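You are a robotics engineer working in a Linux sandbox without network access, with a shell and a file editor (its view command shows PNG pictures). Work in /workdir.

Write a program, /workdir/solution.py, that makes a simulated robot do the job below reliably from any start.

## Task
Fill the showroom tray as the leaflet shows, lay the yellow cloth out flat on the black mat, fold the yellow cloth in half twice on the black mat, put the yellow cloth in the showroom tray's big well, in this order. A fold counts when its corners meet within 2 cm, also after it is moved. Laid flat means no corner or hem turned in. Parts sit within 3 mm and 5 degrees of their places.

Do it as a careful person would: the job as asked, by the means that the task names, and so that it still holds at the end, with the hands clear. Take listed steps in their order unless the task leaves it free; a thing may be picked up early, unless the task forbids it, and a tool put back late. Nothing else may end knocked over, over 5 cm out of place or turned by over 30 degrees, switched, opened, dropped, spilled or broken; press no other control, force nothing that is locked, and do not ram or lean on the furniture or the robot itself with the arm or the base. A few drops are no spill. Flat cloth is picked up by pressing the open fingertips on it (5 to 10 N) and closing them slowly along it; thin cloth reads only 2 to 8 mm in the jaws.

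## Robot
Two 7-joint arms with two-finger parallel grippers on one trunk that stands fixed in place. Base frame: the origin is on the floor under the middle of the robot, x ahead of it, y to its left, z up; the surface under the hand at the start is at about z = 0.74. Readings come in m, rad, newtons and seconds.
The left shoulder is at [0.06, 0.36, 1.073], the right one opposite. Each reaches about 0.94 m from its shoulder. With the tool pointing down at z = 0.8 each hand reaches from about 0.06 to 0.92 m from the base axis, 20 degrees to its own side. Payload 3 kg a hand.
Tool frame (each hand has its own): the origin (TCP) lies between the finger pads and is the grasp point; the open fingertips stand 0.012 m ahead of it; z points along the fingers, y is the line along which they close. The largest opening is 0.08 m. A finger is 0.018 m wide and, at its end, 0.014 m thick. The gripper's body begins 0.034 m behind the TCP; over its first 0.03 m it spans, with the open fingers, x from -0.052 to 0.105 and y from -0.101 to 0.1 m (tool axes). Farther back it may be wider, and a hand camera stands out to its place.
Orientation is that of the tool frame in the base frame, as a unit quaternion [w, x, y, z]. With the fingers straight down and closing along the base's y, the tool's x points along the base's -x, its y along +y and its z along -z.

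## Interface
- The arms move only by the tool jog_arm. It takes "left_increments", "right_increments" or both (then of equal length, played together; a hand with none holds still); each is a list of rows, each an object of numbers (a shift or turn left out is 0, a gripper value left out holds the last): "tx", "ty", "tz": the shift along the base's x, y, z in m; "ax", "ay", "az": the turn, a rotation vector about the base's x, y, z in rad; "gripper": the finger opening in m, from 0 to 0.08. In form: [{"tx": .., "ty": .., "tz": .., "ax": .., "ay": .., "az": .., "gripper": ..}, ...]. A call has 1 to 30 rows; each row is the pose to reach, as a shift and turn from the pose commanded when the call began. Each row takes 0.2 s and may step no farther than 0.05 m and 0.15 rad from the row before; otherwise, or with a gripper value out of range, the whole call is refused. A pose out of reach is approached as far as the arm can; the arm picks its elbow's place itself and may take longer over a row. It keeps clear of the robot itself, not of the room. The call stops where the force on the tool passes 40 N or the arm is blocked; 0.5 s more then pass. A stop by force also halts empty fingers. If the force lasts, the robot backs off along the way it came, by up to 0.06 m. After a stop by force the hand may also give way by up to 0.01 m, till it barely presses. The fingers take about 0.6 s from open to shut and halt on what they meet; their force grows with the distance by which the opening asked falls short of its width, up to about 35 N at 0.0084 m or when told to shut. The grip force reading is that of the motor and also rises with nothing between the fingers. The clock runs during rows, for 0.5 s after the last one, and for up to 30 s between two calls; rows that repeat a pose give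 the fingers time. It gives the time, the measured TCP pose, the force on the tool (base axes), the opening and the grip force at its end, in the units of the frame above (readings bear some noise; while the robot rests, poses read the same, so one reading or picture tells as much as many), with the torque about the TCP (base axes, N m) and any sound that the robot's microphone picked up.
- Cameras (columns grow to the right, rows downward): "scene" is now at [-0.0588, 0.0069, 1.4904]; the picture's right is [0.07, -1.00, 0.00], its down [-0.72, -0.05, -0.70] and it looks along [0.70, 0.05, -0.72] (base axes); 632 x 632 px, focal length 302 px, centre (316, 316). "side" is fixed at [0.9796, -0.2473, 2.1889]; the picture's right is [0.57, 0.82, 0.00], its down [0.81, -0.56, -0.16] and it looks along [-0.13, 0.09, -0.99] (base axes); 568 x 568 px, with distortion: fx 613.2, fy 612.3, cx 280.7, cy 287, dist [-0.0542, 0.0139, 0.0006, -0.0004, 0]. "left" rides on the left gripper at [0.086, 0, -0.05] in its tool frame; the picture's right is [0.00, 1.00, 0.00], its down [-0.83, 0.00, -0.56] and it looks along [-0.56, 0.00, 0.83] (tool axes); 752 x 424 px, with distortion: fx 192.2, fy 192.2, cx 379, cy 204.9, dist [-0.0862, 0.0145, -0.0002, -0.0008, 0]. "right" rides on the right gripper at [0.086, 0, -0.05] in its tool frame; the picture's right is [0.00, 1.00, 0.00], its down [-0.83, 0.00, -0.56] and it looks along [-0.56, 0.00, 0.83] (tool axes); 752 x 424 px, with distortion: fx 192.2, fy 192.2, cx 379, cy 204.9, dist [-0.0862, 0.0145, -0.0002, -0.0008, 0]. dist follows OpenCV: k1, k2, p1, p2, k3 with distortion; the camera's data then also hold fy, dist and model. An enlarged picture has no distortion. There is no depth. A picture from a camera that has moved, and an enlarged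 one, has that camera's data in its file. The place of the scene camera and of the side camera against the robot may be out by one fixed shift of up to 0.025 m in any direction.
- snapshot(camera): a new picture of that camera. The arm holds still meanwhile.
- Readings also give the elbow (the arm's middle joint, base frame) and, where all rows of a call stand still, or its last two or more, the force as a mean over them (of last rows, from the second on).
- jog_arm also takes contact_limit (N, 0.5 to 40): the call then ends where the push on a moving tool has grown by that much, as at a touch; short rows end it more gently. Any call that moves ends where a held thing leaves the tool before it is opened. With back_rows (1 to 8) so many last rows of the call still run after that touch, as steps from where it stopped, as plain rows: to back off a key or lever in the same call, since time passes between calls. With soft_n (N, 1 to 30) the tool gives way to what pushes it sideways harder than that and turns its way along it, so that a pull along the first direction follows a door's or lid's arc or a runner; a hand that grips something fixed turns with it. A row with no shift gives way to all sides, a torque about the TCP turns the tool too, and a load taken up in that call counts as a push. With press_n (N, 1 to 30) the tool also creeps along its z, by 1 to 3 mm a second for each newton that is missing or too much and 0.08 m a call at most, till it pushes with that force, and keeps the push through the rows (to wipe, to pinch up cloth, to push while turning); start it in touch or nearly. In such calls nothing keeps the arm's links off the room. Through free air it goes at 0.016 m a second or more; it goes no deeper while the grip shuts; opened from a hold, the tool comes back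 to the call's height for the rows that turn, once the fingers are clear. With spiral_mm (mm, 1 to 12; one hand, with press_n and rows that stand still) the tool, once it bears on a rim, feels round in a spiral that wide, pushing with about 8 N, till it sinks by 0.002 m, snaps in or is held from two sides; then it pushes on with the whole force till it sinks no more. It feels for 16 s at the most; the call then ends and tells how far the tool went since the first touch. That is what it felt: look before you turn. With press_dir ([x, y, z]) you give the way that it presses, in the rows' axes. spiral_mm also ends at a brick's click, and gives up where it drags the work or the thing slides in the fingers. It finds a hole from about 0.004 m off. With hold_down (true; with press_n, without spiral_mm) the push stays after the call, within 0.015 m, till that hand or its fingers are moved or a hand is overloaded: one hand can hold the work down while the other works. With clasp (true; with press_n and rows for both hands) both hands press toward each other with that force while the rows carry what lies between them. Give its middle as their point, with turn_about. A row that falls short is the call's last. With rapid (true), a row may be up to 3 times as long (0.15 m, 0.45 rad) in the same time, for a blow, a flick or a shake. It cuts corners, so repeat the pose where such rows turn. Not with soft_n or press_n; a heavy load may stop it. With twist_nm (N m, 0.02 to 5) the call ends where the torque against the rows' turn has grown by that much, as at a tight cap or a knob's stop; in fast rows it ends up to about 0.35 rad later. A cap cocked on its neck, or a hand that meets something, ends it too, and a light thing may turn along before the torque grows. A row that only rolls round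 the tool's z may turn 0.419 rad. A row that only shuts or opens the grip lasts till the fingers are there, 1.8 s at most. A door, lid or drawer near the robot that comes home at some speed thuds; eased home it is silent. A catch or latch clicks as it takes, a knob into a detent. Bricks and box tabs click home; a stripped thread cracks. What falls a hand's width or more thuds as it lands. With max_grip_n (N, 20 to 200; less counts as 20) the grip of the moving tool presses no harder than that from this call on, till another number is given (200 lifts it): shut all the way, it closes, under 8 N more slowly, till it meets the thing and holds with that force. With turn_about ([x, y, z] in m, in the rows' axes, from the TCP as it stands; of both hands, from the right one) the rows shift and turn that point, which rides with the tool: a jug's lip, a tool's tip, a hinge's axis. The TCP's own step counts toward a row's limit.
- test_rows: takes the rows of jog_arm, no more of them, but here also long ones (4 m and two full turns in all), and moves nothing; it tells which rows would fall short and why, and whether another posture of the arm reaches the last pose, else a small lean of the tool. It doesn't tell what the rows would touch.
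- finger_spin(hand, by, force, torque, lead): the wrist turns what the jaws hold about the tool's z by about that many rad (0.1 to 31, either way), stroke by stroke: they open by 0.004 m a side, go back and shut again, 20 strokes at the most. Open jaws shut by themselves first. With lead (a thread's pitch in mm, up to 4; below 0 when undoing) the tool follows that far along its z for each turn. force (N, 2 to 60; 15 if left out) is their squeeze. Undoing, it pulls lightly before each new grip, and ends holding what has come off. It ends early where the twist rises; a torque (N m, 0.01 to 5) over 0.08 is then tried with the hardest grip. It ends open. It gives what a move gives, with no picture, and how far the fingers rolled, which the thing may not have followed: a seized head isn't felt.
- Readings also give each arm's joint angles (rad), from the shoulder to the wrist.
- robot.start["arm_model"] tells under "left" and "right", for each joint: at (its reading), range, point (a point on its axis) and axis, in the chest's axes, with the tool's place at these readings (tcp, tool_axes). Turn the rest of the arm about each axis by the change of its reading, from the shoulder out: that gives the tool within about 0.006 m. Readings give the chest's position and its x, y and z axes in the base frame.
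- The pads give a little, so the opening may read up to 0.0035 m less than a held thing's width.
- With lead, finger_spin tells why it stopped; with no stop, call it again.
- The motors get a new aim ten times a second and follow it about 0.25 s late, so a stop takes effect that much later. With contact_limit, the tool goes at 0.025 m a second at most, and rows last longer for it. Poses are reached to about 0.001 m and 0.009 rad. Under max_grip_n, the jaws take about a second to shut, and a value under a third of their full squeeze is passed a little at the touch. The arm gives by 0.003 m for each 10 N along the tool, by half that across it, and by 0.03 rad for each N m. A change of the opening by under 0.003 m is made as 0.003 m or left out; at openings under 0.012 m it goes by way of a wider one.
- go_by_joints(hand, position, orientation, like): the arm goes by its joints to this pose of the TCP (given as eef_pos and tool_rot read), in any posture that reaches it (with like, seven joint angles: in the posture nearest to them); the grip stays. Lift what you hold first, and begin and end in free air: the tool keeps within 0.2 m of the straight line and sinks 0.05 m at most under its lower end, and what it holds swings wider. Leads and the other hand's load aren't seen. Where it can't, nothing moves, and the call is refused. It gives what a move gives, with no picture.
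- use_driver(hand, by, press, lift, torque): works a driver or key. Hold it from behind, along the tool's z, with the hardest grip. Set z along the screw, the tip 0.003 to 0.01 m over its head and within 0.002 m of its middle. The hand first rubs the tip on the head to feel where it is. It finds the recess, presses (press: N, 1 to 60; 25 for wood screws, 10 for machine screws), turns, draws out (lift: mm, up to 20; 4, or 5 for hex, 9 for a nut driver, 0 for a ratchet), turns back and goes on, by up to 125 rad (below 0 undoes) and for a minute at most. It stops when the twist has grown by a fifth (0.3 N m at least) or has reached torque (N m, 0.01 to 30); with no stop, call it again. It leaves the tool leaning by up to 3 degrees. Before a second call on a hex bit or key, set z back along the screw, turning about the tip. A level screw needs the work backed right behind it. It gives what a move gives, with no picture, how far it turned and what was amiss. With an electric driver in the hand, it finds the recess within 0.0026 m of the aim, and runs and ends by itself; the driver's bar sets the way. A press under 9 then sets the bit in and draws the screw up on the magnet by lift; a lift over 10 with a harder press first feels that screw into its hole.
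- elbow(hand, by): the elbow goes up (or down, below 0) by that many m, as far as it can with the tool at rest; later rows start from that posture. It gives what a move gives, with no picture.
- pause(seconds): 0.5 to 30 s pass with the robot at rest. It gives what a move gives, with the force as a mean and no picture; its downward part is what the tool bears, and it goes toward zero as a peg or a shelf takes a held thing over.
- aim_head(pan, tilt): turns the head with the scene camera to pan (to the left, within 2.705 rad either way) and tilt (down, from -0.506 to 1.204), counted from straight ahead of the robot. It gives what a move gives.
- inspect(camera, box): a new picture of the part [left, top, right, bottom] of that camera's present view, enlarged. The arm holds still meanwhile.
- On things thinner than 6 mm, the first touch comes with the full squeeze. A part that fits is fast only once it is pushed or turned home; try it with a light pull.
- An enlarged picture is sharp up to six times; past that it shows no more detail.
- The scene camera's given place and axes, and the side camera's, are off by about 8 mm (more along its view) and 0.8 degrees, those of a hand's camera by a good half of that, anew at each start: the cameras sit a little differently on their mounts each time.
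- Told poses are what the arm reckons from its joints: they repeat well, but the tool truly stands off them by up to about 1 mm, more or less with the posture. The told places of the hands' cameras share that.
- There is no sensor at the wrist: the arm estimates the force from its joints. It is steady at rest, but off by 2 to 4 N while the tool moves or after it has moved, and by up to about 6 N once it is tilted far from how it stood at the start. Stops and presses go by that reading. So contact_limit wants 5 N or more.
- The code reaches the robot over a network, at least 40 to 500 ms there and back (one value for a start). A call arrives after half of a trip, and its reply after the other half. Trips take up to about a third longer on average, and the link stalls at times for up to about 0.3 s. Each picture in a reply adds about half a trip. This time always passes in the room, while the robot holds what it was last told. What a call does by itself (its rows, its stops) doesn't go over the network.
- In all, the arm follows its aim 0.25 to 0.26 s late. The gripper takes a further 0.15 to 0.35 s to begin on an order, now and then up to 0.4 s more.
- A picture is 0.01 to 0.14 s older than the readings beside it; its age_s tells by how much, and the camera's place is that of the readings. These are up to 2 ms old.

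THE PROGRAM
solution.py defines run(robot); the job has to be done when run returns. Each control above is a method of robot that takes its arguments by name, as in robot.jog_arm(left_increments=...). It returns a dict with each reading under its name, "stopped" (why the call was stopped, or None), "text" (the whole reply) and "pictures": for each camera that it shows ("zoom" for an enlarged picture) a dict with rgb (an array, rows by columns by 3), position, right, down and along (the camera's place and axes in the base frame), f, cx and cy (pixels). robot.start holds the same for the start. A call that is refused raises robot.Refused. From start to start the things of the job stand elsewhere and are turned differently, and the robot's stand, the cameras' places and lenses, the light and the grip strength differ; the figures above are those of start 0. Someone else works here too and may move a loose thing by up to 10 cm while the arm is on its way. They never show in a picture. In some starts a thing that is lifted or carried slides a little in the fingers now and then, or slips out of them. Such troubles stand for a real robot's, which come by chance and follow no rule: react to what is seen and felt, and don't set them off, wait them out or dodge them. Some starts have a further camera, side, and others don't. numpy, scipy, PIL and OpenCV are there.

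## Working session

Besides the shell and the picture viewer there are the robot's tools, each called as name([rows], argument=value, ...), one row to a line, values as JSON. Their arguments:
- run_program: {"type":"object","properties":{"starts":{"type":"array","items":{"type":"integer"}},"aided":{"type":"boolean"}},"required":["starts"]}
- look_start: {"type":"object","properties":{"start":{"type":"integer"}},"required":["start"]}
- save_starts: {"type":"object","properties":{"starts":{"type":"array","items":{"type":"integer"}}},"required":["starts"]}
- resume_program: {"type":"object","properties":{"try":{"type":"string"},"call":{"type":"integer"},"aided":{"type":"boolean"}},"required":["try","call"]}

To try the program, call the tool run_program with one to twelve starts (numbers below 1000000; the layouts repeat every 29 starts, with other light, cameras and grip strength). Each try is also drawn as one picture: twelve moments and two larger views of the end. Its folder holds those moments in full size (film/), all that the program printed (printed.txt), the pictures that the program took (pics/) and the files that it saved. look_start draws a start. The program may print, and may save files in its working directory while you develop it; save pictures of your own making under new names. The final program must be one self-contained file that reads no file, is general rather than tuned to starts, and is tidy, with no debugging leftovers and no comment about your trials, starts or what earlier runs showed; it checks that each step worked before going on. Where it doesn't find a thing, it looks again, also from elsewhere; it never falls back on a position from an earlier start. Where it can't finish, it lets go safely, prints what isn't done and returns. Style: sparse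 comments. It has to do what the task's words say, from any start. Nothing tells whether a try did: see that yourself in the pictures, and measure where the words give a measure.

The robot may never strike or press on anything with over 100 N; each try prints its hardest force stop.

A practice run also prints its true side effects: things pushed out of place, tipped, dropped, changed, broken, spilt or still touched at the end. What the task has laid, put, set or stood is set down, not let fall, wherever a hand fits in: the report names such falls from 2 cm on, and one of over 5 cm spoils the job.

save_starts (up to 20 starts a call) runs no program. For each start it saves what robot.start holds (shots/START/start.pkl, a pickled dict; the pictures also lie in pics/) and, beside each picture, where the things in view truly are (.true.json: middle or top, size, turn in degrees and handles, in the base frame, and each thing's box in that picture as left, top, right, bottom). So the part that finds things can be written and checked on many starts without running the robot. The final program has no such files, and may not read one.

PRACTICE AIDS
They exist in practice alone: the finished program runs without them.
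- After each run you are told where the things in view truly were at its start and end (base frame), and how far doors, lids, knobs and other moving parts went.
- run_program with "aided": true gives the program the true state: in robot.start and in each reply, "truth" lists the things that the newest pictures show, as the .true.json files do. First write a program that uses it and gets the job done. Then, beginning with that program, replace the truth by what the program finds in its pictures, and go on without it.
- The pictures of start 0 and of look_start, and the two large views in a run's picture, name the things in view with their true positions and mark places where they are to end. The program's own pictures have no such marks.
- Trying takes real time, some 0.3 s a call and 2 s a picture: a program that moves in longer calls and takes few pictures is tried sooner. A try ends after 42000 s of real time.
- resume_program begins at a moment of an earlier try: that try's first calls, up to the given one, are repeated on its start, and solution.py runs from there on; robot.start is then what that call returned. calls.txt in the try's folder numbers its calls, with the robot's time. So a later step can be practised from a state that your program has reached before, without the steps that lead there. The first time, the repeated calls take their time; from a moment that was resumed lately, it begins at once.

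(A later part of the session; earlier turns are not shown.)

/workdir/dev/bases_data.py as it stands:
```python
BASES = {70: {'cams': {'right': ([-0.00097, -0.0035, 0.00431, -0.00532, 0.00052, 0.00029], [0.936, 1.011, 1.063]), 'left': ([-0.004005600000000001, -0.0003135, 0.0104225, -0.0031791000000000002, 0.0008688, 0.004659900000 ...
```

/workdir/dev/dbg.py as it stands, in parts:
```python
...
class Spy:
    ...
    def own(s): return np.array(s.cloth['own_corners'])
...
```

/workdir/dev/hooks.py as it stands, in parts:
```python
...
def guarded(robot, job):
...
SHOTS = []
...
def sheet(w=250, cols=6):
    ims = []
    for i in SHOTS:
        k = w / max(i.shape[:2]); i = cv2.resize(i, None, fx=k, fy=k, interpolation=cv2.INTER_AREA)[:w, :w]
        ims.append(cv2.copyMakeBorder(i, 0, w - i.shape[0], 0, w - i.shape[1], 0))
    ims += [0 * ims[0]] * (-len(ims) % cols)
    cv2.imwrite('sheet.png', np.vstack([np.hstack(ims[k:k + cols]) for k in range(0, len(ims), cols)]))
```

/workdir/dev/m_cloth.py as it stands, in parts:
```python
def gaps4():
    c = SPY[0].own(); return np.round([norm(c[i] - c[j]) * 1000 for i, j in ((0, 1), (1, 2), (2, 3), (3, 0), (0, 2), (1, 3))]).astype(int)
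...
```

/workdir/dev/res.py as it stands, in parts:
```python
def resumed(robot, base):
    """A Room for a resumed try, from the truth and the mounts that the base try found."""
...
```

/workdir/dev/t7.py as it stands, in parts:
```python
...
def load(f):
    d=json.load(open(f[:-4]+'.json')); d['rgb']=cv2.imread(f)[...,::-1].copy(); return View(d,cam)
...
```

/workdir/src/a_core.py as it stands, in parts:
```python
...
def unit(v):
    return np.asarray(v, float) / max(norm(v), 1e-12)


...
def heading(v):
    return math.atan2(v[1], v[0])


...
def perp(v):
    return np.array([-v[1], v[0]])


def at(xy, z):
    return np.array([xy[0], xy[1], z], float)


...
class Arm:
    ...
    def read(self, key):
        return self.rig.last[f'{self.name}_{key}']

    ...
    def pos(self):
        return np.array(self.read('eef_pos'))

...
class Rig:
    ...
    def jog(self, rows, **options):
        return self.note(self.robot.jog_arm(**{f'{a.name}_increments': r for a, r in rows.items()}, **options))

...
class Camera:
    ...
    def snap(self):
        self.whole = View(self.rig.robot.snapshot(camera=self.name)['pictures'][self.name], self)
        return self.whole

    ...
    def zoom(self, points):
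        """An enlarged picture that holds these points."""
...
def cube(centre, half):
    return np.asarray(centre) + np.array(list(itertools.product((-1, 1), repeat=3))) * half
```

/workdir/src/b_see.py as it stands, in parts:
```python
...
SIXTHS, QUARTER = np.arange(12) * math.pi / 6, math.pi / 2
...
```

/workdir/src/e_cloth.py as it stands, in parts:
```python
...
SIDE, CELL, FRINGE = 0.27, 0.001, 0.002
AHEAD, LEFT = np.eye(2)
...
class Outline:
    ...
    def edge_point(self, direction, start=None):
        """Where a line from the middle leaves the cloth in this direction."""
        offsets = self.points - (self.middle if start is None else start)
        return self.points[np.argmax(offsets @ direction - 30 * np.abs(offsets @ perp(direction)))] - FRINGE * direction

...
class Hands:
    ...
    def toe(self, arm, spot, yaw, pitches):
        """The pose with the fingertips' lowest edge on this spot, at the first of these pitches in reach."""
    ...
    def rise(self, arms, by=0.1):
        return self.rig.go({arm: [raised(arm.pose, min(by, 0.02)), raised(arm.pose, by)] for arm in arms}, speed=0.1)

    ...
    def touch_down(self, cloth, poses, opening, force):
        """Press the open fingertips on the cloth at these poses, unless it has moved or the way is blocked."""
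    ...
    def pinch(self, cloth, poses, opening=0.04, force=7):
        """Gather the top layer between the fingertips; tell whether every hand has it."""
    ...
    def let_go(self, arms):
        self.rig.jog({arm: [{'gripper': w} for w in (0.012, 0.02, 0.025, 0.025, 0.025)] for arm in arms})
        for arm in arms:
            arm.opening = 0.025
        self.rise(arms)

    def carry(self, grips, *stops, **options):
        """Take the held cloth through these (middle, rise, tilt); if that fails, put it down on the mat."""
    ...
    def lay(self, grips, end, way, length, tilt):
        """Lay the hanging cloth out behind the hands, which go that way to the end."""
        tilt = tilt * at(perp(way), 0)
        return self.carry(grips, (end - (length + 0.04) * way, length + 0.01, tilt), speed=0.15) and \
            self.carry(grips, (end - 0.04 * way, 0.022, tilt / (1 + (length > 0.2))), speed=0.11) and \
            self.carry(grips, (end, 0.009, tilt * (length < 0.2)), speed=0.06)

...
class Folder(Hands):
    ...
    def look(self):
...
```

```bash
cd /workdir && cat dev/m_cloth.py dev/k1.py dev/k2.py dev/mk.sh dev/b.sh dev/r.sh dev/res.py; ls dev; ls runs | tail -12; wc -l src/*.py
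```

```text
def gaps4():
    c = SPY[0].own(); return np.round([norm(c[i] - c[j]) * 1000 for i, j in ((0, 1), (1, 2), (2, 3), (3, 0), (0, 2), (1, 3))]).astype(int)
_note = note
def note(tag, *a):
    if tag == 'look':
        o, F = a; c = SPY[0].cloth
        print('%.0f' % SPY[0].t, 'LOOK f%d' % F.folds, '%.0f%%' % (o.area / 0.000729), 'at', np.round(o.middle * 1000).astype(int), 'sides', np.round(o.sides * 1000).astype(int), 'diag', np.round(np.linalg.norm(o.corners[:2] - o.corners[2:], axis=1) * 1000).astype(int), 'dent %.0f bulge %.0f' % (o.dent * 1000, o.bulge * 1000), '| open', c['lies_open'], 'gaps', gaps4(), 'top', c['top_z'])
        top('%d' % SPY[0].t, o); STUCK.append(SPY[0].t)
        if len(STUCK) > 3 and STUCK[-1] == STUCK[-3]: raise Trouble('stuck')
        if len(STUCK) >= LIMIT[0]: raise Trouble('limit')
    elif tag == 'hanging':
        SHOTS.append(a[0].rgb[..., ::-1].copy()); sheet()
    else: _note(tag, *a)
def wrapped(name):
    plain = getattr(Folder, name)
    def f(self, *a, **k):
        print('%.0f' % SPY[0].t, ' >', name, *[np.round(x, 3) for x in a if isinstance(x, np.ndarray)]); r = plain(self, *a, **k)
        if STOP and name == STOP[0]: self.look(); raise Trouble('stop')
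        return r
    setattr(Folder, name, f)
LIMIT = [14]; STOP = []; STUCK = []
for _n in ('spread', 'move', 'fetch', 'fold_once', 'fold_again', 'stow'): wrapped(_n)
def quick(robot):
    rig = Rig(robot); room = Room(rig)
    room.find_tray(); room.find_leaflet()
    room.survey(STOCK); room.calibrate(); room.find_mat()
    return room

def job(robot):
    room = resumed(robot, 75); F = Folder(room); F.finish(); print('front', F.front); return 'done'
def run(robot): guarded(robot, job)

def job(robot):
    rig = Rig(robot); room = Room(rig); fill_tray(room)
    print('%.0f' % SPY[0].t, 'TRAY FILLED')
    pickle.dump(dict(start={k: robot.start[k] for k in ('arm_model', 'chest position')}, cams={c.name: (c.mount.tolist(), c.gain.tolist()) for c in (rig.head, rig.left.camera, rig.right.camera)},
                     well=room.tray.pos.tolist(), leaflet=[v.tolist() for v in room.leaflet]), open('base.pkl', 'wb'))
    F = Folder(room)
    try: F.finish()
    finally: print('front', F.front, 'mat', room.mat.pos)
    return 'done'
def run(robot): guarded(robot, job)
#!/bin/bash
cd /workdir; cat src/*.py dev/dbg.py dev/hooks.py dev/bases_data.py dev/res.py $(for j in $@; do echo dev/$j.py; done) > solution.py; python3 -m py_compile solution.py; date
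#!/bin/bash
# cloth part of the logs of the last batch
cd /workdir; date; n=${1:-$(ls runs | tail -1 | cut -c1-3)}
for r in runs/${n}_*; do echo "=== $r $(grep -c MOVE $r/log.txt) moves"; if grep -q 'TRAY FILLED' $r/log.txt; then sed -n '/TRAY FILLED/,$p' $r/log.txt; else tail -n 12 $r/log.txt; fi | grep -v 'as much as was asked\|^  File\|^    \|Traceback\| > spread' | cut -c1-170; done
#!/bin/bash
cd /workdir; date; r=$(ls -d runs/* | tail -1); echo $r; grep -v 'as much as was asked' $r/log.txt | cut -c1-200; tail -n 1 $r/calls.txt; cp $r/sheet.png tmp/m1.png

def resumed(robot, base):
    """A Room for a resumed try, from the truth and the mounts that the base try found."""
    import os
    first = pickle.load(open('/workdir/shots/%d/start.pkl' % (base % 29), 'rb')) if False else None
    for k, v in BASES[base]['start'].items(): robot.start.setdefault(k, v)
    robot.start.setdefault('pictures', {})
    rig = Rig(robot); room = Room(rig); B = BASES[base]
    for arm in rig.arms:
        j = arm.read('joint angles'); want = arm.azimuth(arm.pos) + arm.side * (j[6] + math.pi)
        arm.angles[0] = want + wrap(arm.angles[0] - want)
    for cam in (rig.head, rig.left.camera, rig.right.camera):
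        cam.mount, cam.gain = map(np.array, B['cams'][cam.name])
    well = np.array(B['well']); room.tray = Thing(tray_kind([]), None, well); room.mat = Thing(MAT, None, well + [0.092, 0.575, -0.006])
    room.leaflet = np.array(B['leaflet'][0]), np.array(B['leaflet'][1])
    room.parts = [Thing(PACK, 'red', well, 0)]
    room.parts = [g for step in Filler(room).steps for g in step]
    for p in room.parts: p.placed = p
    return room
b.sh
base.py
bases.py
bases_data.py
c1.py
c10.py
c11.py
c12.py
c13.py
c14.py
c15.py
c16.py
c17.py
c18.py
c19.py
c2.py
c20.py
c3.py
c4.py
c5.py
c6.py
c7.py
c8.py
c9.py
cl.py
crop.py
dbg.py
e1.py
e10.py
e2.py
e3.py
e4.py
e5.py
e6.py
e7.py
e8.py
e9.py
e_cloth_old.txt
exp.py
heaps.py
hooks.py
k1.py
k2.py
last.sh
m_cloth.py
m_fall.py
m_tray.py
mk.sh
mont.py
off.py
pairs.py
r.sh
res.py
summ.py
t1.py
t10.py
t11.py
t12.py
t13.py
t14.py
t15.py
t16.py
t17.py
t18.py
t19.py
t2.py
t20.py
t21.py
t22.py
t3.py
t4.py
t5.py
t6.py
t7.py
t8.py
t9.py
truth.py
vw.py
039_start75
040_start75
041_start75
042_start75
043_start75
044_start75
045_start100
045_start101
045_start102
045_start103
045_start104
045_start105
   323 src/a_core.py
   442 src/b_see.py
   306 src/c_room.py
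   444 src/d_tray.py
   486 src/e_cloth.py
    13 src/f_main.py
  2014 total
```

```bash
cd /workdir && cat dev/dbg.py dev/hooks.py dev/bases.py; dev/b.sh 045 | sed -n '/045_start101/,/045_start102/p'
```

```text
# ---- practice helpers
import pickle
np.set_printoptions(precision=4, suppress=True, linewidth=170)
def truth(reply, name):
    return [t for t in reply.get('truth', []) if name in t['name']]
def say(tag, arm):
    print(tag, arm.rig.last['time_s'], arm.pos, np.round(arm.angles, 2), 'F', arm.read('ft_force'), 'w', arm.width, arm.rig.last['stopped'])
class Spy:
    """Keeps the newest truth."""
    def __init__(s, robot):
        s._r = robot; s.cloth = None; s.things = []; s.t = 0
        s._see(robot.start)
    def _see(s, r):
        if isinstance(r, dict) and r.get('time_s'): s.t = r['time_s']
        if isinstance(r, dict) and r.get('truth') and r.get('pictures'):
            s.things = r['truth']
            c = truth(r, 'cloth')
            if c: s.cloth = c[0]
    def __getattr__(s, k):
        v = getattr(s._r, k)
        if k in ('start', 'Refused'): return v
        def f(**kw):
            r = v(**kw); s._see(r)
            if k in ('jog_arm', 'go_by_joints', 'elbow'):
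                ex = [l for l in r['text'].split('\n') if not l.startswith(('left_', 'right_', 'time_s', 'chest', 'head pan', 'left joints allow', 'right joints allow', 'stops so far', 'hardest press'))]
                if ex: print('   [%s]' % r['time_s'], ' | '.join(ex)[:300])
            return r
        return f
    def own(s): return np.array(s.cloth['own_corners'])
    def tell(s, tag): print(tag, s.cloth['own_corners'], s.cloth['lies_open'], s.cloth['top_z'])
def pack_view(v, things=None):
    d = {k: x for k, x in vars(v).items() if k not in ('camera', 'tints', 'rgb', 'hidden')}
    d['png'] = cv2.imencode('.png', v.rgb)[1]; d['name'] = v.camera.name; d['mount'] = v.camera.mount.copy(); d['gain'] = v.camera.gain.copy(); d['things'] = things
    return d

VIEWS = []; SPY = []
def _hook(name):
    plain = getattr(Camera, name)
    def f(self, *a, **k):
        v = plain(self, *a, **k)
        import inspect as _i
        VIEWS.append((_i.stack()[1].function + '/' + _i.stack()[2].function + '@%.0f' % SPY[0].t, pack_view(v, SPY[0].things)))
        return v
    setattr(Camera, name, f)
_hook('snap'); _hook('zoom')
def true_of(part):
    c = [t for t in SPY[0].things if t['name'].endswith(part.kind.name) and (part.colour not in ORDER or t['name'].startswith(part.colour))]
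    return min(c, key=lambda t: norm(np.array(t['centre']) - part.pos)) if c else None
def vs(part):
    t = true_of(part)
    if not t: return 'no truth s%.2f' % part.support
    return 'err %s yaw %.0f tilt %.0f/%s s%.2f' % (np.round((part.pos - t['centre']) * 1000, 1), 0 if part.kind.round else math.degrees(wrap(part.yaw - math.radians(t['yaw']))), math.degrees(math.acos(min(1, part.rot[2, 2]))), t.get('tilt'), part.support)
def note(tag, *a):
    t = '%.0f' % SPY[0].t
    if tag == 'move':
        m = a[0]
        print(t, 'MOVE', m.arm.name, m.part, m.part.pos[:2], 'yaw %.1f' % m.hands[0][1][3], 'pitch', m.hands[0][1][4], m.hands[1][1][4], '->', m.hands[1][1][:4])
    elif tag == 'in hand':
        print(t, '  hand: shift', np.round((a[1].pos - a[0].pos) @ a[2].rot * 1000, 1), vs(a[1]), 'w', a[2].width, 'TRUE slide', true_of(a[0]) and np.round((true_of(a[0])['centre'] - a[0].pos) * 1000))
    elif tag == 'tray':
        w = [x for x in SPY[0].things if 'well' in x['name']]
        print(t, '  TRAY seen-old', np.round((a[0].pos - a[1].pos) * 1000, 1), 'yaw', round(a[0].yaw, 4), round(a[1].yaw, 4), 's%.2f' % a[0].support, 'seen-true', w and np.round((a[0].pos - w[0]['top']) * 1000, 1))
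    elif tag == 'check':
        print(t, '  check', a[0], np.round(np.array(mismatch(*a)) * [1000, 57], 1), vs(a[0]))
    elif tag == 'set down':
        tr = true_of(a[0])
        print(t, '  down:', np.round(np.array(a[2]) * [1000, 57], 1), vs(a[0]), 'true-goal', tr and np.round((tr['centre'] - a[1].pos) * 1000, 1), tr and tr['yaw'])
    else:
        print(t, ' ', tag, *a)
def guarded(robot, job):
    import sys, traceback
    robot = Spy(robot); SPY.append(robot); out = sys.stdout; sys.stdout = open('log.txt', 'w', buffering=1); end = 'ok'
    try:
        end = job(robot)
    except Exception as e:
        traceback.print_exc(file=sys.stdout); end = repr(e)[:200]
    sys.stdout = out; print(end)
    pickle.dump(VIEWS, open('views.pkl', 'wb'))
SHOTS = []
def shot(tag, room, c=None):
    c = room.mat.pos * [1, 0.5, 1] + [0, 0, 0.08] if c is None else c
    v = room.rig.head.zoom(cube(c, [0.2, 0.3, 0.14])); im = v.rgb[..., ::-1].copy()
    cv2.putText(im, '%s %.0f' % (tag, SPY[0].t), (5, 30), 0, 1.0, (0, 0, 255), 2); SHOTS.append(im); sheet()
    print('%.0f' % SPY[0].t, tag, np.round(SPY[0].own() * 1000).astype(int).tolist(), SPY[0].cloth['lies_open'], 'w', [a.width for a in room.rig.arms])
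def top(tag, o, v=None):
    v = v or LAST[0]; c = o.middle; g = mesh(c - 0.22, c + 0.22, 0.0007)[::-1, ::-1]
    im = sample(v.rgb, v.project(np.dstack([g, np.full(g.shape[:2], 0.744)])))[..., ::-1].copy()
    f = lambda p: (int((c[1] + 0.22 - p[1]) / 0.0007), int((c[0] + 0.22 - p[0]) / 0.0007))
    for t in o.tips: cv2.line(im, f(t.pos), f(t.pos - 0.015 * t.inward), (0, 0, 255), 2); cv2.putText(im, '%.0f' % (t.merit * 10), f(t.pos - 0.025 * t.inward), 0, 0.7, (0, 0, 255), 2)
    for k, p in enumerate(SPY[0].own()): cv2.circle(im, f(p), 7, (255, 0, 0), 2)
    cv2.putText(im, '%s %.0f%%' % (tag, 100 * o.area / 0.0729), (5, 30), 0, 1.0, (0, 0, 255), 2); SHOTS.append(im); sheet()
LAST = [None]
_oi = Outline.__init__
def _oi2(self, view, *a, **k): LAST[0] = view; _oi(self, view, *a, **k)
Outline.__init__ = _oi2
def sheet(w=250, cols=6):
    ims = []
    for i in SHOTS:
        k = w / max(i.shape[:2]); i = cv2.resize(i, None, fx=k, fy=k, interpolation=cv2.INTER_AREA)[:w, :w]
        ims.append(cv2.copyMakeBorder(i, 0, w - i.shape[0], 0, w - i.shape[1], 0))
    ims += [0 * ims[0]] * (-len(ims) % cols)
    cv2.imwrite('sheet.png', np.vstack([np.hstack(ims[k:k + cols]) for k in range(0, len(ims), cols)]))
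exec(open('/workdir/dev/off.py').read())
import re
out={}
for run in sys.argv[1:]:
    s=int(run.split('start')[1]); D=pickle.load(open(f'runs/{run}/views.pkl','rb')); cams={}
    for t,d in D: cams[d['name']]=(d['mount'].round(5).tolist(),np.array(d['gain']).round(3).tolist())
    log=open(f'runs/{run}/log.txt').read(); m=re.search(r'mounts \[(.*?)\] \[(.*?)\]',log)
    for n,g in (('left',1),('scene',2)): cams[n]=([float(x)/1000 for x in m.group(g).split()],cams[n][1])
    st=pickle.load(open(f'shots/{s%29}/start.pkl','rb'))
    lf=[[float(x) for x in g.split(',')] for g in re.findall(r'array\(\[(.*?)\]\)',re.search(r'leaflet \(.*',log).group(0))]
    out[s]=dict(cams=cams,leaflet=lf,well=[t for t in true_things(s) if 'well' in t['name']][0]['top'],start={'arm_model':json.loads(json.dumps(st['arm_model'],default=lambda a:np.asarray(a).tolist()))})
open('dev/bases_data.py','w').write('\nBASES = '+repr(out)+'\n')
=== runs/045_start101 17 moves
549 TRAY FILLED
557 LOOK f0 32% at [730 232] sides [ 53 224  67 247] diag [227 258] dent 7 bulge 46 | open 0.27 gaps [ 87 132 168  89 219  61] top 0.8
557   out of reach 2.13 [0.696  0.2706] [0.7188 0.1328]
557  > move [-0.052 -0.202]
582 LOOK f0 34% at [706  49] sides [ 49 285  17 297] diag [289 296] dent 1 bulge 73 | open 0.31 gaps [ 83 226 180 157 301  76] top 0.788
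582   pair 2.47 [0.6659 0.0819] [ 0.6888 -0.0682] -1.0
604   pinched 0.0022 0.002
609   taut 0.146 0.22 0.5 -1
639 LOOK f0 74% at [695  56] sides [245 261 188 208] diag [303 330] dent 22 bulge 29 | open 0.7 gaps [126 261 250 187 284 281] top 0.763
639   pair 3.08 [0.8035 0.1253] [ 0.717  -0.0832] 1.0
656   pinched 0.002 0.002
662   taut 0.233 0.244 0.85 1
686 LOOK f0 94% at [668  34] sides [250 278 251 269] diag [366 375] dent 7 bulge 4 | open 0.88 gaps [228 263 228 274 359 345] top 0.756
686   pair 4.32 [0.5659 0.1514] [ 0.5715 -0.0845] -1.0
704   pinched 0.0018 0.002
708   taut 0.238 0.244 0.89 -1
731 LOOK f0 82% at [609 156] sides [207 271 207 269] diag [338 343] dent 0 bulge 9 | open 0.78 gaps [221 270 217 268 353 341] top 0.748
731  > move [0.116 0.   ]
749 LOOK f0 105% at [693 156] sides [272 270 268 271] diag [379 385] dent 0 bulge 8 | open 0.98 gaps [268 269 273 267 383 378] top 0.749
749  > fold_once
769   pinched 0.002 0.002
790 LOOK f1 54% at [632 161] sides [137 279 137 275] diag [310 309] dent 5 bulge 8 | open 0.5 gaps [  6 270   3 275 276 269] top 0.753
790  > fold_again
805 LOOK f1 54% at [628 161] sides [140 274 138 276] diag [309 307] dent 4 bulge 9 | open 0.49 gaps [  7 265   5 270 272 263] top 0.754
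830   pinched 0.002 0.0022
852 LOOK f2 31% at [624 161] sides [137 175 112 137] diag [194 203] dent 3 bulge 28 | open 0.29 gaps [46  7 58  8 53 51] top 0.77
852   pair 3.06 [0.6465 0.2305] [0.5873 0.0961] -1.0
875   pinched 0.0022 0.0024
881   taut 0.14 0.164 0.23 -1
910 LOOK f0 31% at [682  11] sides [187 157 136 161] diag [267 174] dent 42 bulge 14 | open 0.29 gaps [ 42 229 126 162 260 124] top 0.783
910   pair 0.79 [0.5766 0.0491] [ 0.6906 -0.0449] -1.0
938   pinched 0.0033 0.0022
944   taut 0.137 0.128 0.25 -1
974 LOOK f0 36% at [686   8] sides [245 121 255  38] diag [236 277] dent 4 bulge 56 | open 0.33 gaps [ 32 162  60 253 193 222] top 0.764
974   pair 0.67 [0.7647 0.0601] [ 0.6753 -0.0433] 1.0
1004   pinched 0.0018 0.0046
1011   taut 0.157 0.156 0.33 -1
1040 LOOK f0 44% at [710  19] sides [174 139 230 169] diag [231 272] dent 19 bulge 28 | open 0.41 gaps [166  54 122 222 152 173] top 0.767
1040   pair 1.18 [0.5853 0.0492] [ 0.723  -0.0499] -1.0
1065   pinched 0.002 0.0018
1072   taut 0.198 0.172 0.38 -1
1096 LOOK f0 40% at [612 -28] sides [208 156 229 102] diag [197 294] dent 17 bulge 35 | open 0.39 gaps [ 83 122 173 220  52 256] top 0.768
1096   pair 2.41 [0.6681 0.003 ] [ 0.6166 -0.139 ] 1.0
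1114   pinched 0.0 0.0022
1130 LOOK f0 40% at [613 -28] sides [191 159 213 110] diag [195 277] dent 9 bulge 31 | open 0.39 gaps [ 93 129 148 200  54 247] top 0.768
front 0.5088953885507753 mat [0.7289 0.1903 0.7422]
<run_path>.Trouble: limit
=== runs/045_start102 18 moves
```

View /workdir/runs/045_start101/sheet.png

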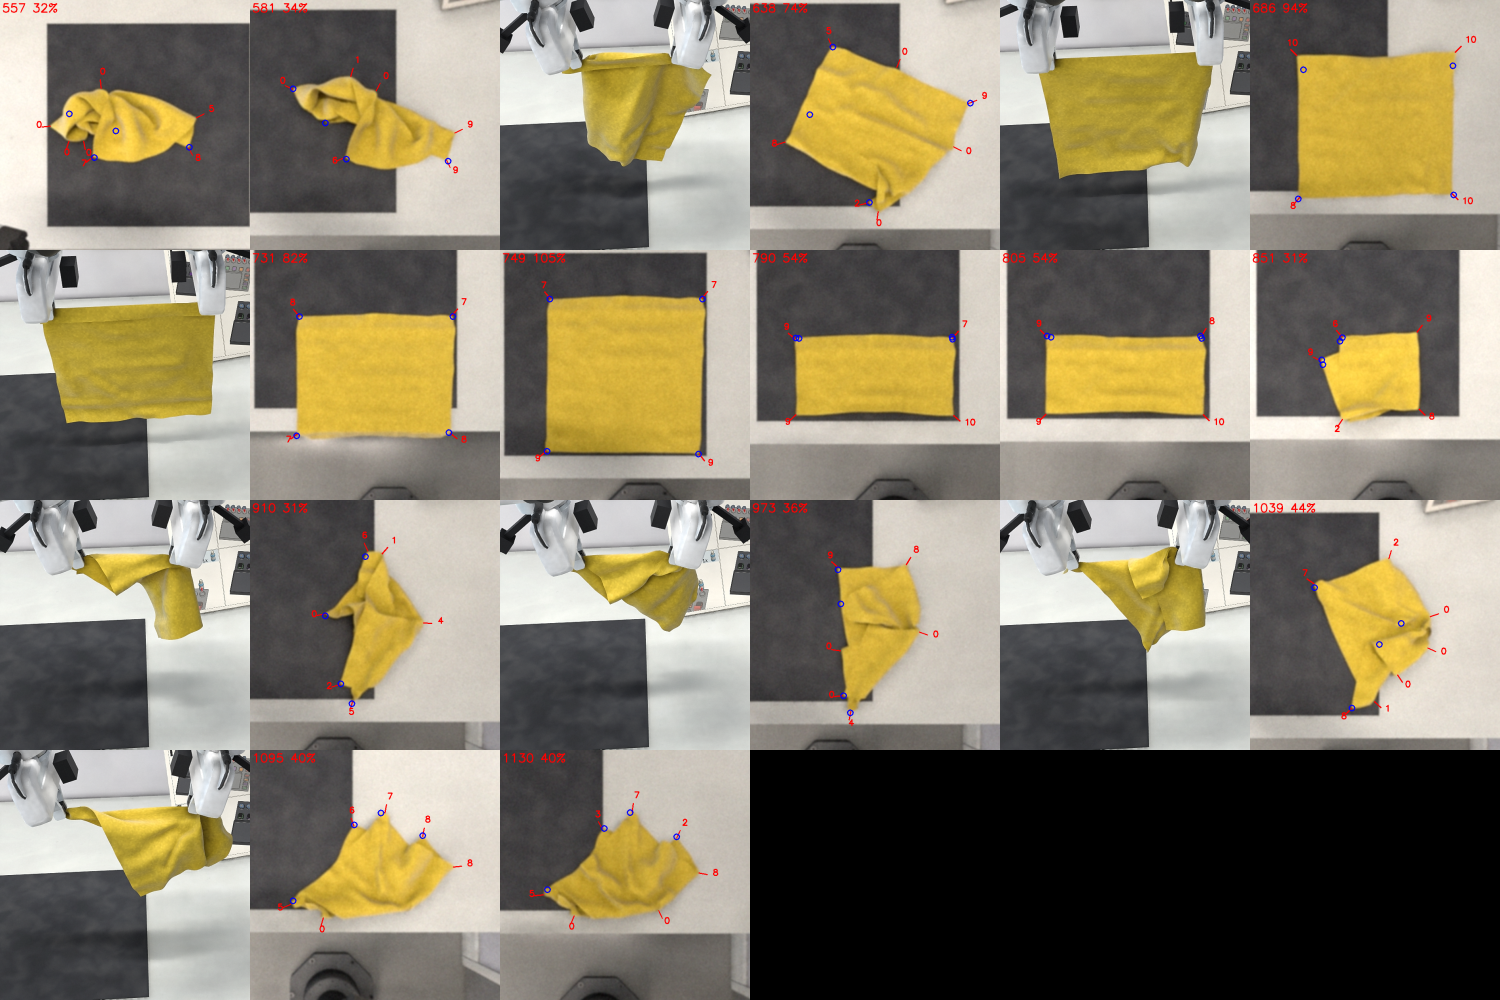

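```bash
cd /workdir && for k in 14 15 16 17 18 19 20; do echo "--- c$k"; cat dev/c$k.py | cut -c1-220; done; for r in 036 037 038 039 040 041; do echo "=== $r"; grep -v 'as much as was asked' runs/${r}_*/log.txt | cut -c1-160 | tail -n 14; done
```

```text
--- c14

def job(robot):
    room = resumed(robot, 75); rig = room.rig; L, R = rig.arms; H = Hands(room); H.where = np.array([0.66, 0.17])
    probe(H, L, 'FL edge 10', (0.716, 0.297), [0, 1], 0.05, 10)
    probe(H, L, 'FR omega 15', (0.716, 0.068), [0, 1], 0.04, 15)
    probe(H, L, 'mid open 10 wide', (0.72, 0.17), [0, 1], 0.07, 10, 0.003)
    probe(H, L, 'mid fold 7', (0.6, 0.17), [0, 1], 0.04, 7)
    o = both('end', H)
def run(robot): guarded(robot, job)
--- c15

def job(robot):
    room = resumed(robot, 75); rig = room.rig; L, R = rig.arms; H = Hands(room); H.where = np.array([0.66, 0.17])
    doze(H, L, (0.71, 0.312), [0, 1], 0.035, 0.055, 0.05); show(H, L, 'left .05', 0.025); H.unpinch([L], 0.05)
    doze(H, L, (0.71, 0.033), [0, -1], 0.03, 0.05, 0.2); show(H, L, 'right .2', 0.025); H.unpinch([L], 0.05)
    doze(H, L, (0.59, 0.17), [-1, 0], 0.03, 0.05, 0.06); show(H, L, 'fold .06', 0.025); H.unpinch([L], 0.05)
    doze(H, L, (0.729, 0.17), [1, 0], 0.03, 0.05, 0.1); show(H, L, 'open .1', 0.025)
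def run(robot): guarded(robot, job)
--- c16

def job(robot):
    room = resumed(robot, 75); rig = room.rig; L, R = rig.arms; H = Hands(room); H.where = np.array([0.71, 0.09])
    o = H.look(); room.park(L)
    o = fold1(H, o, 0.6, 0.085, off=0.005)
    c = SPY[0].own()[:, :2]; far = c[np.argsort(-c[:, 0])[:2]].mean(0); print('far', far)
    peek('open', H, L, far, 0.7, 0.05)
    toe_pinch(H, L, far - [0.003, 0], math.pi, 0.3, 0.045); show(H, L, 'toe', 0.04); shot('toe', room); H.unpinch([L], 0.05)
    room.park(L)
    probe(H, R, 'table', (0.715, c[:, 1].min() + 0.033), [0, 1], 0.04, 7)
    both('end', H)
def run(robot): guarded(robot, job)
--- c17

def job(robot):
    room = resumed(robot, 75); rig = room.rig; L, R = rig.arms; H = Hands(room)
    print(L.pose, R.pose)
    print(rig.go({L: [np.array([0.7, 0.4, 0.95, 0, 0, 0])], R: [np.array([0.56, -0.1, 0.95, 0, 0.4, 0])]}))
    first = True
    for x, y in ((0.56, 0.3), (0.56, 0.12), (0.61, 0.2), (0.61, 0.1)):
        for pr, pl in ((0.5, -0.3), (0.8, -0.3), (1.0, -0.3), (0.8, 0.0), (0.8, 0.3)):
            a = toe(R, np.array([x, y]), 0, pr, H); b = toe(L, np.array([x + 0.13, y]), 0, pl, H)
            sh = lambda p, dy, dz: p + [0, dy, dz, 0, 0, 0]
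            r = trial(rig, {R: [sh(a, -0.15, 0.05), sh(a, 0, 0.04), a, sh(a, 0, 0.16), sh(a, -0.13, 0)], L: [sh(b, 0, 0.05), sh(b, 0, 0.04), b, sh(b, 0, 0.16), sh(b, -0.13, 0)]})
            if first: print({k: v for k, v in r.items() if k != 'text'}); first = False
            print(x, y, pr, pl, np.round([R.slack(a), L.slack(b)], 3), r['text'][:330].replace('\n', ' | '))
    shot('x', room)
def run(robot): guarded(robot, job)
--- c18

def job(robot):
    room = resumed(robot, 75); rig = room.rig; L, R = rig.arms; H = Hands(room); H.where = np.array([0.71, 0.19])
    o = H.look(); room.park(L); c = SPY[0].own()[:, :2]
    o = foldA(H, np.array([0.716 + 0.004, 0.326]), np.array([0.708 + 0.004, 0.056]), 0.58, 0.19)
    c = SPY[0].own()[:, :2]; far = c[np.argsort(-c[:, 0])[:2]].mean(0); cc, u, v = rect(o); print('far', far, cc, u, v)
    far[1] = c[:, 1].mean()
    o = foldB(H, np.array([(cc - u / 2)[0] + 0.008, far[1]]), far - [0.003, 0], 0.05)
    peek('fold', H, L, H.where, 1.2, 0.08); peek('fold', H, L, H.where, 3.0, 0.08)
def run(robot): guarded(robot, job)
--- c19

def job(robot):
    room = resumed(robot, 75); rig = room.rig; L, R = rig.arms; H = Hands(room); H.where = np.array([0.64, 0.19])
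    far = np.array([0.707, 0.19])
    peel(H, L, far - [0.012, 0], 0, [-0.013, 0])
    o = foldB(H, np.array([0.575, 0.19]), far - [0.003, 0], 0.05)
    peek('fold', H, L, H.where, 1.2, 0.08); peek('fold', H, L, H.where, 3.0, 0.08)
def run(robot): guarded(robot, job)
--- c20

def job(robot):
    room = resumed(robot, 75); rig = room.rig; L, R = rig.arms; H = Hands(room); H.where = np.array([0.64, 0.11])
    L.go(np.r_[room.berth(L), L.angles[0], 0, 0])
    toe_pinch(H, R, np.array([0.571, 0.043]) + 0.01, math.pi / 4, 0.3, 0.06, 5); show(H, R, 'corner', 0.02)
    stow(H)
def run(robot): guarded(robot, job)
=== 036
FL edge 10 z 0.7556 0.7557 w 0.002 0.002
873.7 FL edge 10 [[728, 297, 771], [765, 77, 743], [725, 34, 743], [728, 306, 743]] 0.49 0.801
FR omega 15 z 0.7555 0.7557 w 0.0016 0.0016
896.7 FR omega 15 [[739, 308, 744], [759, 58, 763], [727, 34, 743], [731, 305, 743]] 0.51 0.782
mid open 10 wide z 0.7558 0.7558 w 0.005 0.0022
931.3 mid open 10 wide [[770, 269, 743], [778, 103, 743], [727, 34, 743], [733, 302, 743]] 0.5 0.784
mid fold 7 z 0.7552 0.7554 w 0.0014 0.0013
953.9 mid fold 7 [[739, 292, 743], [765, 64, 743], [724, 35, 743], [709, 302, 743]] 0.5 0.788
978.3 end [[747, 297, 743], [765, 64, 743], [724, 35, 743], [717, 308, 743]] 0.51 0.761
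=== 037
doze z 0.7558 0.7557 w 0.0022 [0.09, 0.0, 0.28]
left .05 w 0.0022
873.7 left .05 [[729, 277, 764], [726, 42, 744], [726, 33, 743], [727, 296, 743]] 0.49 0.778
doze z 0.7595 0.757 w 0.0038 [-0.61, -0.2, -0.08]
right .2 w 0.0014
901.2 right .2 [[743, 276, 747], [728, 63, 764], [731, 48, 743], [729, 318, 743]] 0.5 0.767
doze z 0.7563 0.7554 w 0.0 [0.13, 0.06, 0.13]
fold .06 w 0.0
924.1 fold .06 [[742, 286, 748], [729, 53, 744], [731, 46, 743], [729, 318, 743]] 0.49 0.759
doze z 0.7575 0.7584 w 0.0013 [-0.05, -0.41, 0.07]
open .1 w 0.0013
946.0 open .1 [[727, 286, 748], [718, 58, 744], [721, 49, 743], [720, 314, 743]] 0.51 0.773
=== 038
rect [0.7139 0.0855] [0.2873 0.0047] [-0.0046  0.2775]
pinch True 0.002 0.002
812 mid [[734, 220, 762], [723, -43, 783], [735, -42, 751], [723, 225, 766]] 0.11 w [0.002, 0.002]
[264.  34. 268.  13. 262. 269.]
832.9 fold1 [[728, 222, 752], [709, -48, 741], [740, -45, 741], [723, 229, 743]] 0.52 0.756
[271.  31. 275.  12. 267. 277.]
far [0.734  0.0885]
toe [0.0006 0.0006 0.0005] 0.002
toe w 0.002
853.9 toe [[758, 189, 751], [735, -20, 742], [758, -21, 741], [753, 201, 743]] 0.46 0.796
854 toe [[758, 189, 751], [735, -20, 742], [758, -21, 741], [753, 201, 743]] 0.46 w [0.002, 0.0248]
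table z 0.7563 0.7549 w 0.0016 0.0
886.9 table [[751, 208, 747], [719, -53, 741], [752, -38, 741], [753, 204, 743]] 0.49 0.756
910.7 end [[751, 208, 747], [727, -36, 741], [755, -32, 741], [753, 204, 743]] 0.48 0.761
=== 039
0.56 0.12 1.0 -0.3 [0.174 0.07 ] every row is in reach
0.56 0.12 0.8 0.0 [0.17  0.131] every row is in reach
0.56 0.12 0.8 0.3 [0.17  0.163] every row is in reach
0.61 0.2 0.5 -0.3 [0.064 0.044] every row is in reach
0.61 0.2 0.8 -0.3 [0.081 0.044] every row is in reach
0.61 0.2 1.0 -0.3 [0.086 0.044] every row is in reach
0.61 0.2 0.8 0.0 [0.081 0.107] every row is in reach
0.61 0.2 0.8 0.3 [0.081 0.141] right hand would fall short: row 4, 5, 13 (row 4: the arm would meet the other arm; short by 0.04 m and 0.0 rad; another posture 
0.61 0.1 0.5 -0.3 [0.134 0.017] left hand would fall short: row 14, 15 (row 14: the arm is stretched; short by 0.033 m and 0.0 rad; no clear posture reaches the
0.61 0.1 0.8 -0.3 [0.152 0.017] left hand would fall short: row 14, 15 (row 14: the arm is stretched; short by 0.034 m and 0.0 rad; no clear posture reaches the
0.61 0.1 1.0 -0.3 [0.156 0.017] left hand would fall short: row 14, 15 (row 14: the arm is stretched; short by 0.034 m and 0.0 rad; no clear posture reaches the
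0.61 0.1 0.8 0.0 [0.152 0.078] every row is in reach
0.61 0.1 0.8 0.3 [0.152 0.111] right hand would fall short: row 12, 13 (row 12: the arm would meet the other arm; short by 0.047 m and 0.0 rad; another posture 
859 x [[729, 312, 747], [727, 41, 743], [726, 33, 743], [727, 308, 743]] 0.5 w [0.0799, 0.0248]
=== 040
pinch True 0.0018 0.002 [-0.0005 -0.0003  0.0114] [-0.     -0.0003  0.0104] [-0.19, -0.05, 0.13] [0.33, -0.13, 0.12]
853.4 fold1 [[709, 330, 746], [705, 59, 744], [706, 50, 743], [707, 325, 743]] 0.52 0.749
[271.   9. 275.   6. 280. 266.]
far [0.708  0.3275] [0.6406 0.1893] [0.1442 0.0006] [-0.0012  0.2849]
True
pinch True 0.0018 0.0016 [-0.0003  0.0002  0.0128] [ 0.0001 -0.0009  0.0126]
872 pinched [[710, 311, 748], [701, 76, 743], [696, 55, 743], [699, 324, 743]] 0.48 w [0.0018, 0.0016]
True
876 up [[703, 203, 763], [693, 182, 768], [616, 138, 743], [540, 230, 741]] 0.16 w [0.0018, 0.0016]
[ 24.  92. 119. 167. 110. 163.]
True True True
897.6 fold2 [[706, 177, 745], [702, 168, 745], [592, 169, 742], [547, 219, 765]] 0.32 0.785
[ 10. 110.  71. 166. 114. 164.]
=== 041
864.7 peel [[707, 327, 747], [703, 63, 744], [707, 50, 743], [707, 325, 743]] 0.51 0.754
True
pinch True 0.0022 0.0016 [-0.0001  0.0002  0.013 ] [0.0002 0.001  0.0122]
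889 pinched [[707, 311, 747], [699, 76, 744], [705, 67, 743], [709, 310, 743]] 0.44 w [0.0022, 0.0016]
True
893 up [[698, 210, 767], [690, 179, 772], [695, 177, 760], [699, 202, 762]] 0.09 w [0.0022, 0.0016]
[32. 13. 25.  9. 34. 27.]
True True True
915.4 fold2 [[707, 174, 749], [694, 162, 743], [699, 177, 743], [705, 177, 743]] 0.26 0.768
[19. 16.  6.  7. 10. 19.]
```

```bash
cd /workdir && python3 - <<'E'
import json,glob
t=json.load(open(glob.glob('shots/0/pics/*scene.true.json')[0]))
for x in (t if isinstance(t,list) else t['things']):
    if 'cloth' in x['name'] or 'mat' in x['name'] or 'well' in x['name']: print(x)
E
awk 'NR<3' runs/045_start101/calls.txt; grep -n ' 78[0-9]\.\| 79[0-9]\.\| 74[0-9]\.' runs/045_start101/calls.txt | cut -c1-150 | head -40
```

```text
{'name': 'yellow cloth', 'centre': [0.757, 0.263, 0.759], 'corners': [[0.731, 0.367, 0.743], [0.71, 0.378, 0.753], [0.747, 0.14, 0.743], [0.825, 0.144, 0.744]], 'top_z': 0.806, 'own_corners': [[0.731, 0.367, 0.743], [0.724, 0.287, 0.743], [0.747, 0.14, 0.743], [0.69, 0.222, 0.756]], 'lies_open': 0.25, 'box': [226, 292, 294, 317]}
{'name': 'black mat', 'top': [0.73, 0.24, 0.742], 'size': [0.36, 0.36], 'yaw': -90.0}
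{'name': "showroom tray's big well", 'top': [0.638, -0.335, 0.748], 'size': [0.174, 0.17], 'yaw': -90.0}
1 2.5 s jog_arm
2 4.4 s jog_arm
372:372 742.6 s jog_arm
373:373 744.4 s jog_arm
374:374 746.6 s jog_arm
375:375 749.1 s jog_arm
376:376 749.4 s inspect
390:390 780.8 s jog_arm
391:391 782.4 s jog_arm
392:392 785.1 s jog_arm
393:393 790.1 s jog_arm
394:394 790.5 s inspect
395:395 793.6 s jog_arm
396:396 794.9 s jog_arm
397:397 795.2 s snapshot
398:398 797.0 s jog_arm
399:399 798.9 s jog_arm
```

```bash
cd /workdir && cat dev/off.py | head -40; cat > dev/v1.py <<'E'
exec(open('/workdir/dev/off.py').read())
D=pickle.load(open('runs/045_start101/views.pkl','rb'))
ims=[]
for t,d in D:
    tt=float(t.split('@')[1])
    if 785<tt<855:
        im=cv2.imdecode(d['png'],1)[...,::-1]; print(t,im.shape)
        c=[x for x in d['things'] if 'cloth' in x['name']]
        if c: print(c[0]['own_corners'])
        if 'view_of' in t:
            h,w=im.shape[:2]; ims.append(cv2.resize(im[int(h*.25):int(h*.75),int(w*.12):int(w*.88)],(900,500)))
cv2.imwrite('tmp/m1.png',np.vstack(ims[:2]))
E
python3 dev/v1.py
```

```text
import json,glob,sys,pickle,os,time
sys.path.insert(0,'/workdir')
for _f in sorted(glob.glob('/workdir/src/*.py')): exec(compile(open(_f).read(),_f,'exec'))
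from dev.mont import mont
from dev.truth import things as true_things
np.set_printoptions(precision=4,suppress=True,linewidth=170)
class FakeCam:
    def __init__(s,name): s.name=name; s.mount=np.zeros(6); s.gain=np.ones(3); s.arm=None if name=='scene' else name
def unpack(d,cams):
    v=View.__new__(View); vars(v).update({k:x for k,x in d.items() if k not in('png','name','mount','gain')})
    v.rgb=cv2.imdecode(d['png'],1); v.tints={}
    v.camera=cams.setdefault(d['name'],FakeCam(d['name'])); v.saved=(d['mount'],d['gain']); return v
def views_of(run):
    cams={}
    return [(t,unpack(d,cams)) for t,d in pickle.load(open(f'/workdir/runs/{run}/views.pkl','rb'))],cams
def draw(v,things,crop=None):
    im=v.rgb[...,::-1].copy(); S=16
    for t in things:
        for pts in [e[0] for e in t.kind.edges]+t.kind.bodies[1:]:
            h=cv2.convexHull((v.project(t.world(pts))*S).astype(np.int32)); cv2.polylines(im,[h],True,(0,255,255),1,cv2.LINE_AA,4)
    c=cv2.findContours(hand_mask(v),0,1)[0]; cv2.drawContours(im,c,-1,(255,0,255),1)
    return im
KINDS={'pack':PACK,'head':WATCH,'charger':CHARGER,'bottle':BOTTLE}
def truth_parts(ts):
    out=[]
    for t in ts:
        k=KINDS.get(t['name'].split()[-1])
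        if k:
            p=np.array(t['centre']); 
            if t.get('tilt',0)==0 and abs(p[2]-0.74-k.half[2])<0.0011: p[2]=0.74+k.half[2]
            out.append(Thing(k,{CHARGER:'blue',BOTTLE:'sky'}.get(k,t['name'].split()[0]),p,math.radians(t['yaw'])))
    return out
view_of/look@790 (421, 752, 3)
[[0.697, 0.3, 0.743], [0.696, 0.294, 0.744], [0.695, 0.024, 0.743], [0.698, 0.025, 0.743]]
touch_down/fold_again@795 (424, 752, 3)
[[0.697, 0.3, 0.743], [0.696, 0.294, 0.744], [0.695, 0.024, 0.743], [0.698, 0.025, 0.743]]
view_of/look@805 (421, 752, 3)
[[0.696, 0.298, 0.743], [0.694, 0.291, 0.744], [0.692, 0.026, 0.744], [0.696, 0.028, 0.743]]
touch_down/pinch@815 (424, 752, 3)
[[0.696, 0.298, 0.743], [0.694, 0.291, 0.744], [0.692, 0.026, 0.744], [0.696, 0.028, 0.743]]
view_of/look@852 (421, 752, 3)
[[0.65, 0.254, 0.744], [0.683, 0.222, 0.743], [0.689, 0.218, 0.743], [0.642, 0.252, 0.743]]
```

View /workdir/tmp/m1.png

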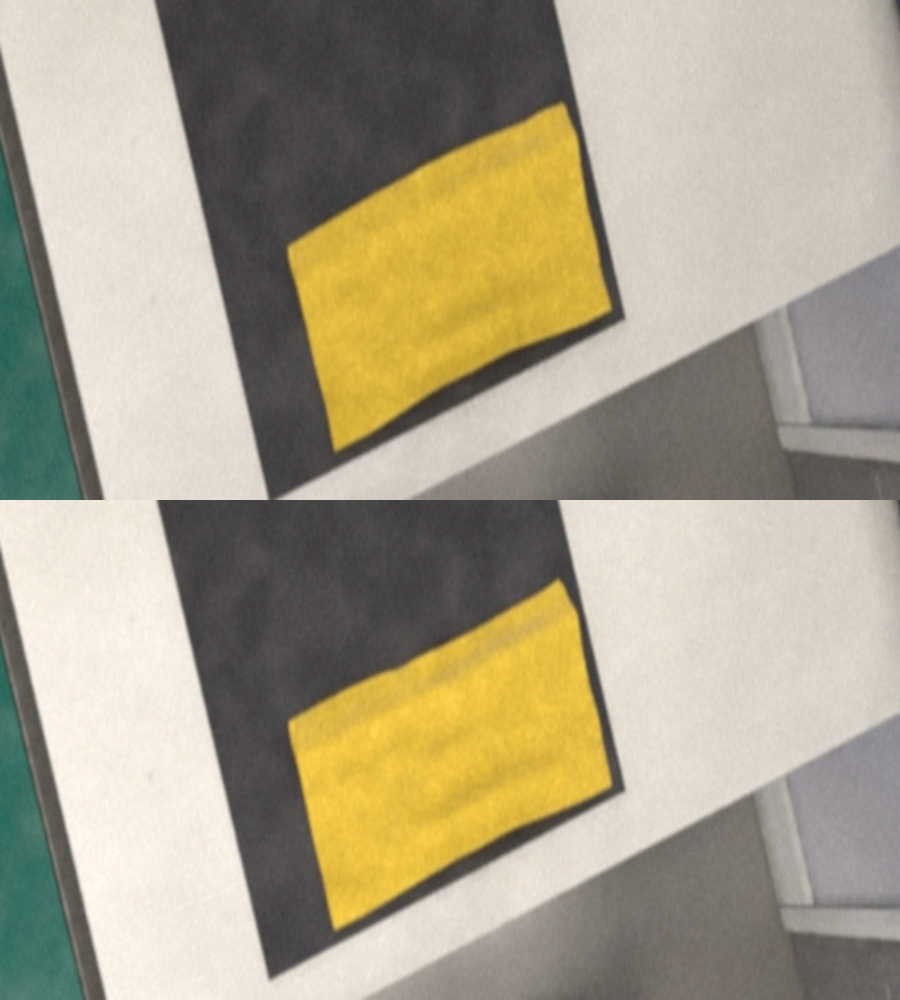

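```bash
cd /workdir && cat > dev/addbase.py <<'E'
import pickle,glob,json,numpy as np
exec(open('/workdir/dev/bases_data.py').read())
for f in glob.glob('/workdir/runs/*/base.pkl'):
    s=int(f.split('start')[1].split('/')[0]); b=pickle.load(open(f,'rb'))
    BASES[s]=json.loads(json.dumps(b,default=lambda a:np.asarray(a).tolist()))
open('/workdir/dev/bases_data.py','w').write('\nBASES = '+repr(BASES)+'\n'); print(list(BASES))
E
python3 dev/addbase.py
cat > dev/x.py <<'E'

def corners(tag, room, cam=None, keep=True):
    v = cam.snap() if cam else room.rig.head.zoom(cube(at(room.mat.pos[:2] - [0.09, 0.05], 0.8), [0.12, 0.18, 0.1]))
    im = v.rgb[..., ::-1].copy()
    if cam: im = im[:, 164:588].copy()
    cv2.putText(im, '%s %.0f' % (tag, SPY[0].t), (5, 30), 0, 1.0, (0, 0, 255), 2); SHOTS.append(im); sheet(330, 4)
    print('%.0f' % SPY[0].t, tag, np.round(SPY[0].own() * 1000).astype(int).tolist(), gaps4(), 'w', [a.width for a in room.rig.arms])
    return v
def anchor_peel(F, edge, ahead, draw=0.018, opening=0.046, inside=0.003, force=7):
    L = F.rig.left
    pose = F.toe(L, edge - (inside + 0.014 + opening / 2) * ahead, heading(ahead) + QUARTER, (0,))
    assert F.touch_down(None, {L: pose}, opening, force)
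    ws = np.linspace(opening, opening - draw, 5)[1:]
    rows = [{'gripper': float(w), 'tx': float((w - opening) / 2 * ahead[0]), 'ty': float((w - opening) / 2 * ahead[1])} for w in np.r_[ws, ws[-1], ws[-1]]]
    L.opening = ws[-1]; F.rig.jog({L: rows}, press_n=force, press_dir=[0, 0, -1], max_grip_n=200)
    F.rise([L])
E
cat > dev/k3.py <<'E'

def job(robot):
    room = resumed(robot, 101); F = Folder(room); rig = room.rig; L, R = rig.arms; F.where = np.array([0.632, 0.161]); F.folds = 1
    cloth = F.look()
    near_right, far_right, far_left, near_left = cloth.corners
    ahead = -perp(unit(far_left + near_left - far_right - near_right))
    middle, yaw = cloth.corners.mean(0), heading(ahead)
    edge = cloth.edge_point(ahead, middle); print('edge', edge, cloth.edge_point(-ahead, middle))
    anchor_peel(F, edge, ahead)
    cloth = F.look(); edge = cloth.edge_point(ahead, middle); print('edge', edge, cloth.edge_point(-ahead, middle))
    corners('peeled', room)
    poses = {L: F.toe(L, edge - 0.004 * ahead, yaw, (-0.3, -0.15)), R: F.toe(R, cloth.edge_point(-ahead, middle) + 0.004 * ahead, yaw, (0.5, 0.65))}
    print(F.pinch(None, poses)); corners('pinched', room, L.camera)
    middle, grips = F.grips(poses)
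    F.carry(grips, (middle, 0.035), speed=0.1); corners('35', room, L.camera)
    F.carry(grips, (middle, 0.145), speed=0.1); corners('up', room, L.camera); corners('up', room)
    end = np.array([middle[0], 0.1])
    F.lay(grips, end, -perp(ahead), SIDE / 2, 0.2); corners('laid', room, L.camera)
    F.let_go(poses); F.where = end + 0.07 * LEFT; F.look(); corners('end', room)
def run(robot): guarded(robot, job)
E
dev/mk.sh m_cloth x k3
```

```text
[70, 73, 65, 75, 68, 104, 102, 101, 105]
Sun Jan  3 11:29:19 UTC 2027
```

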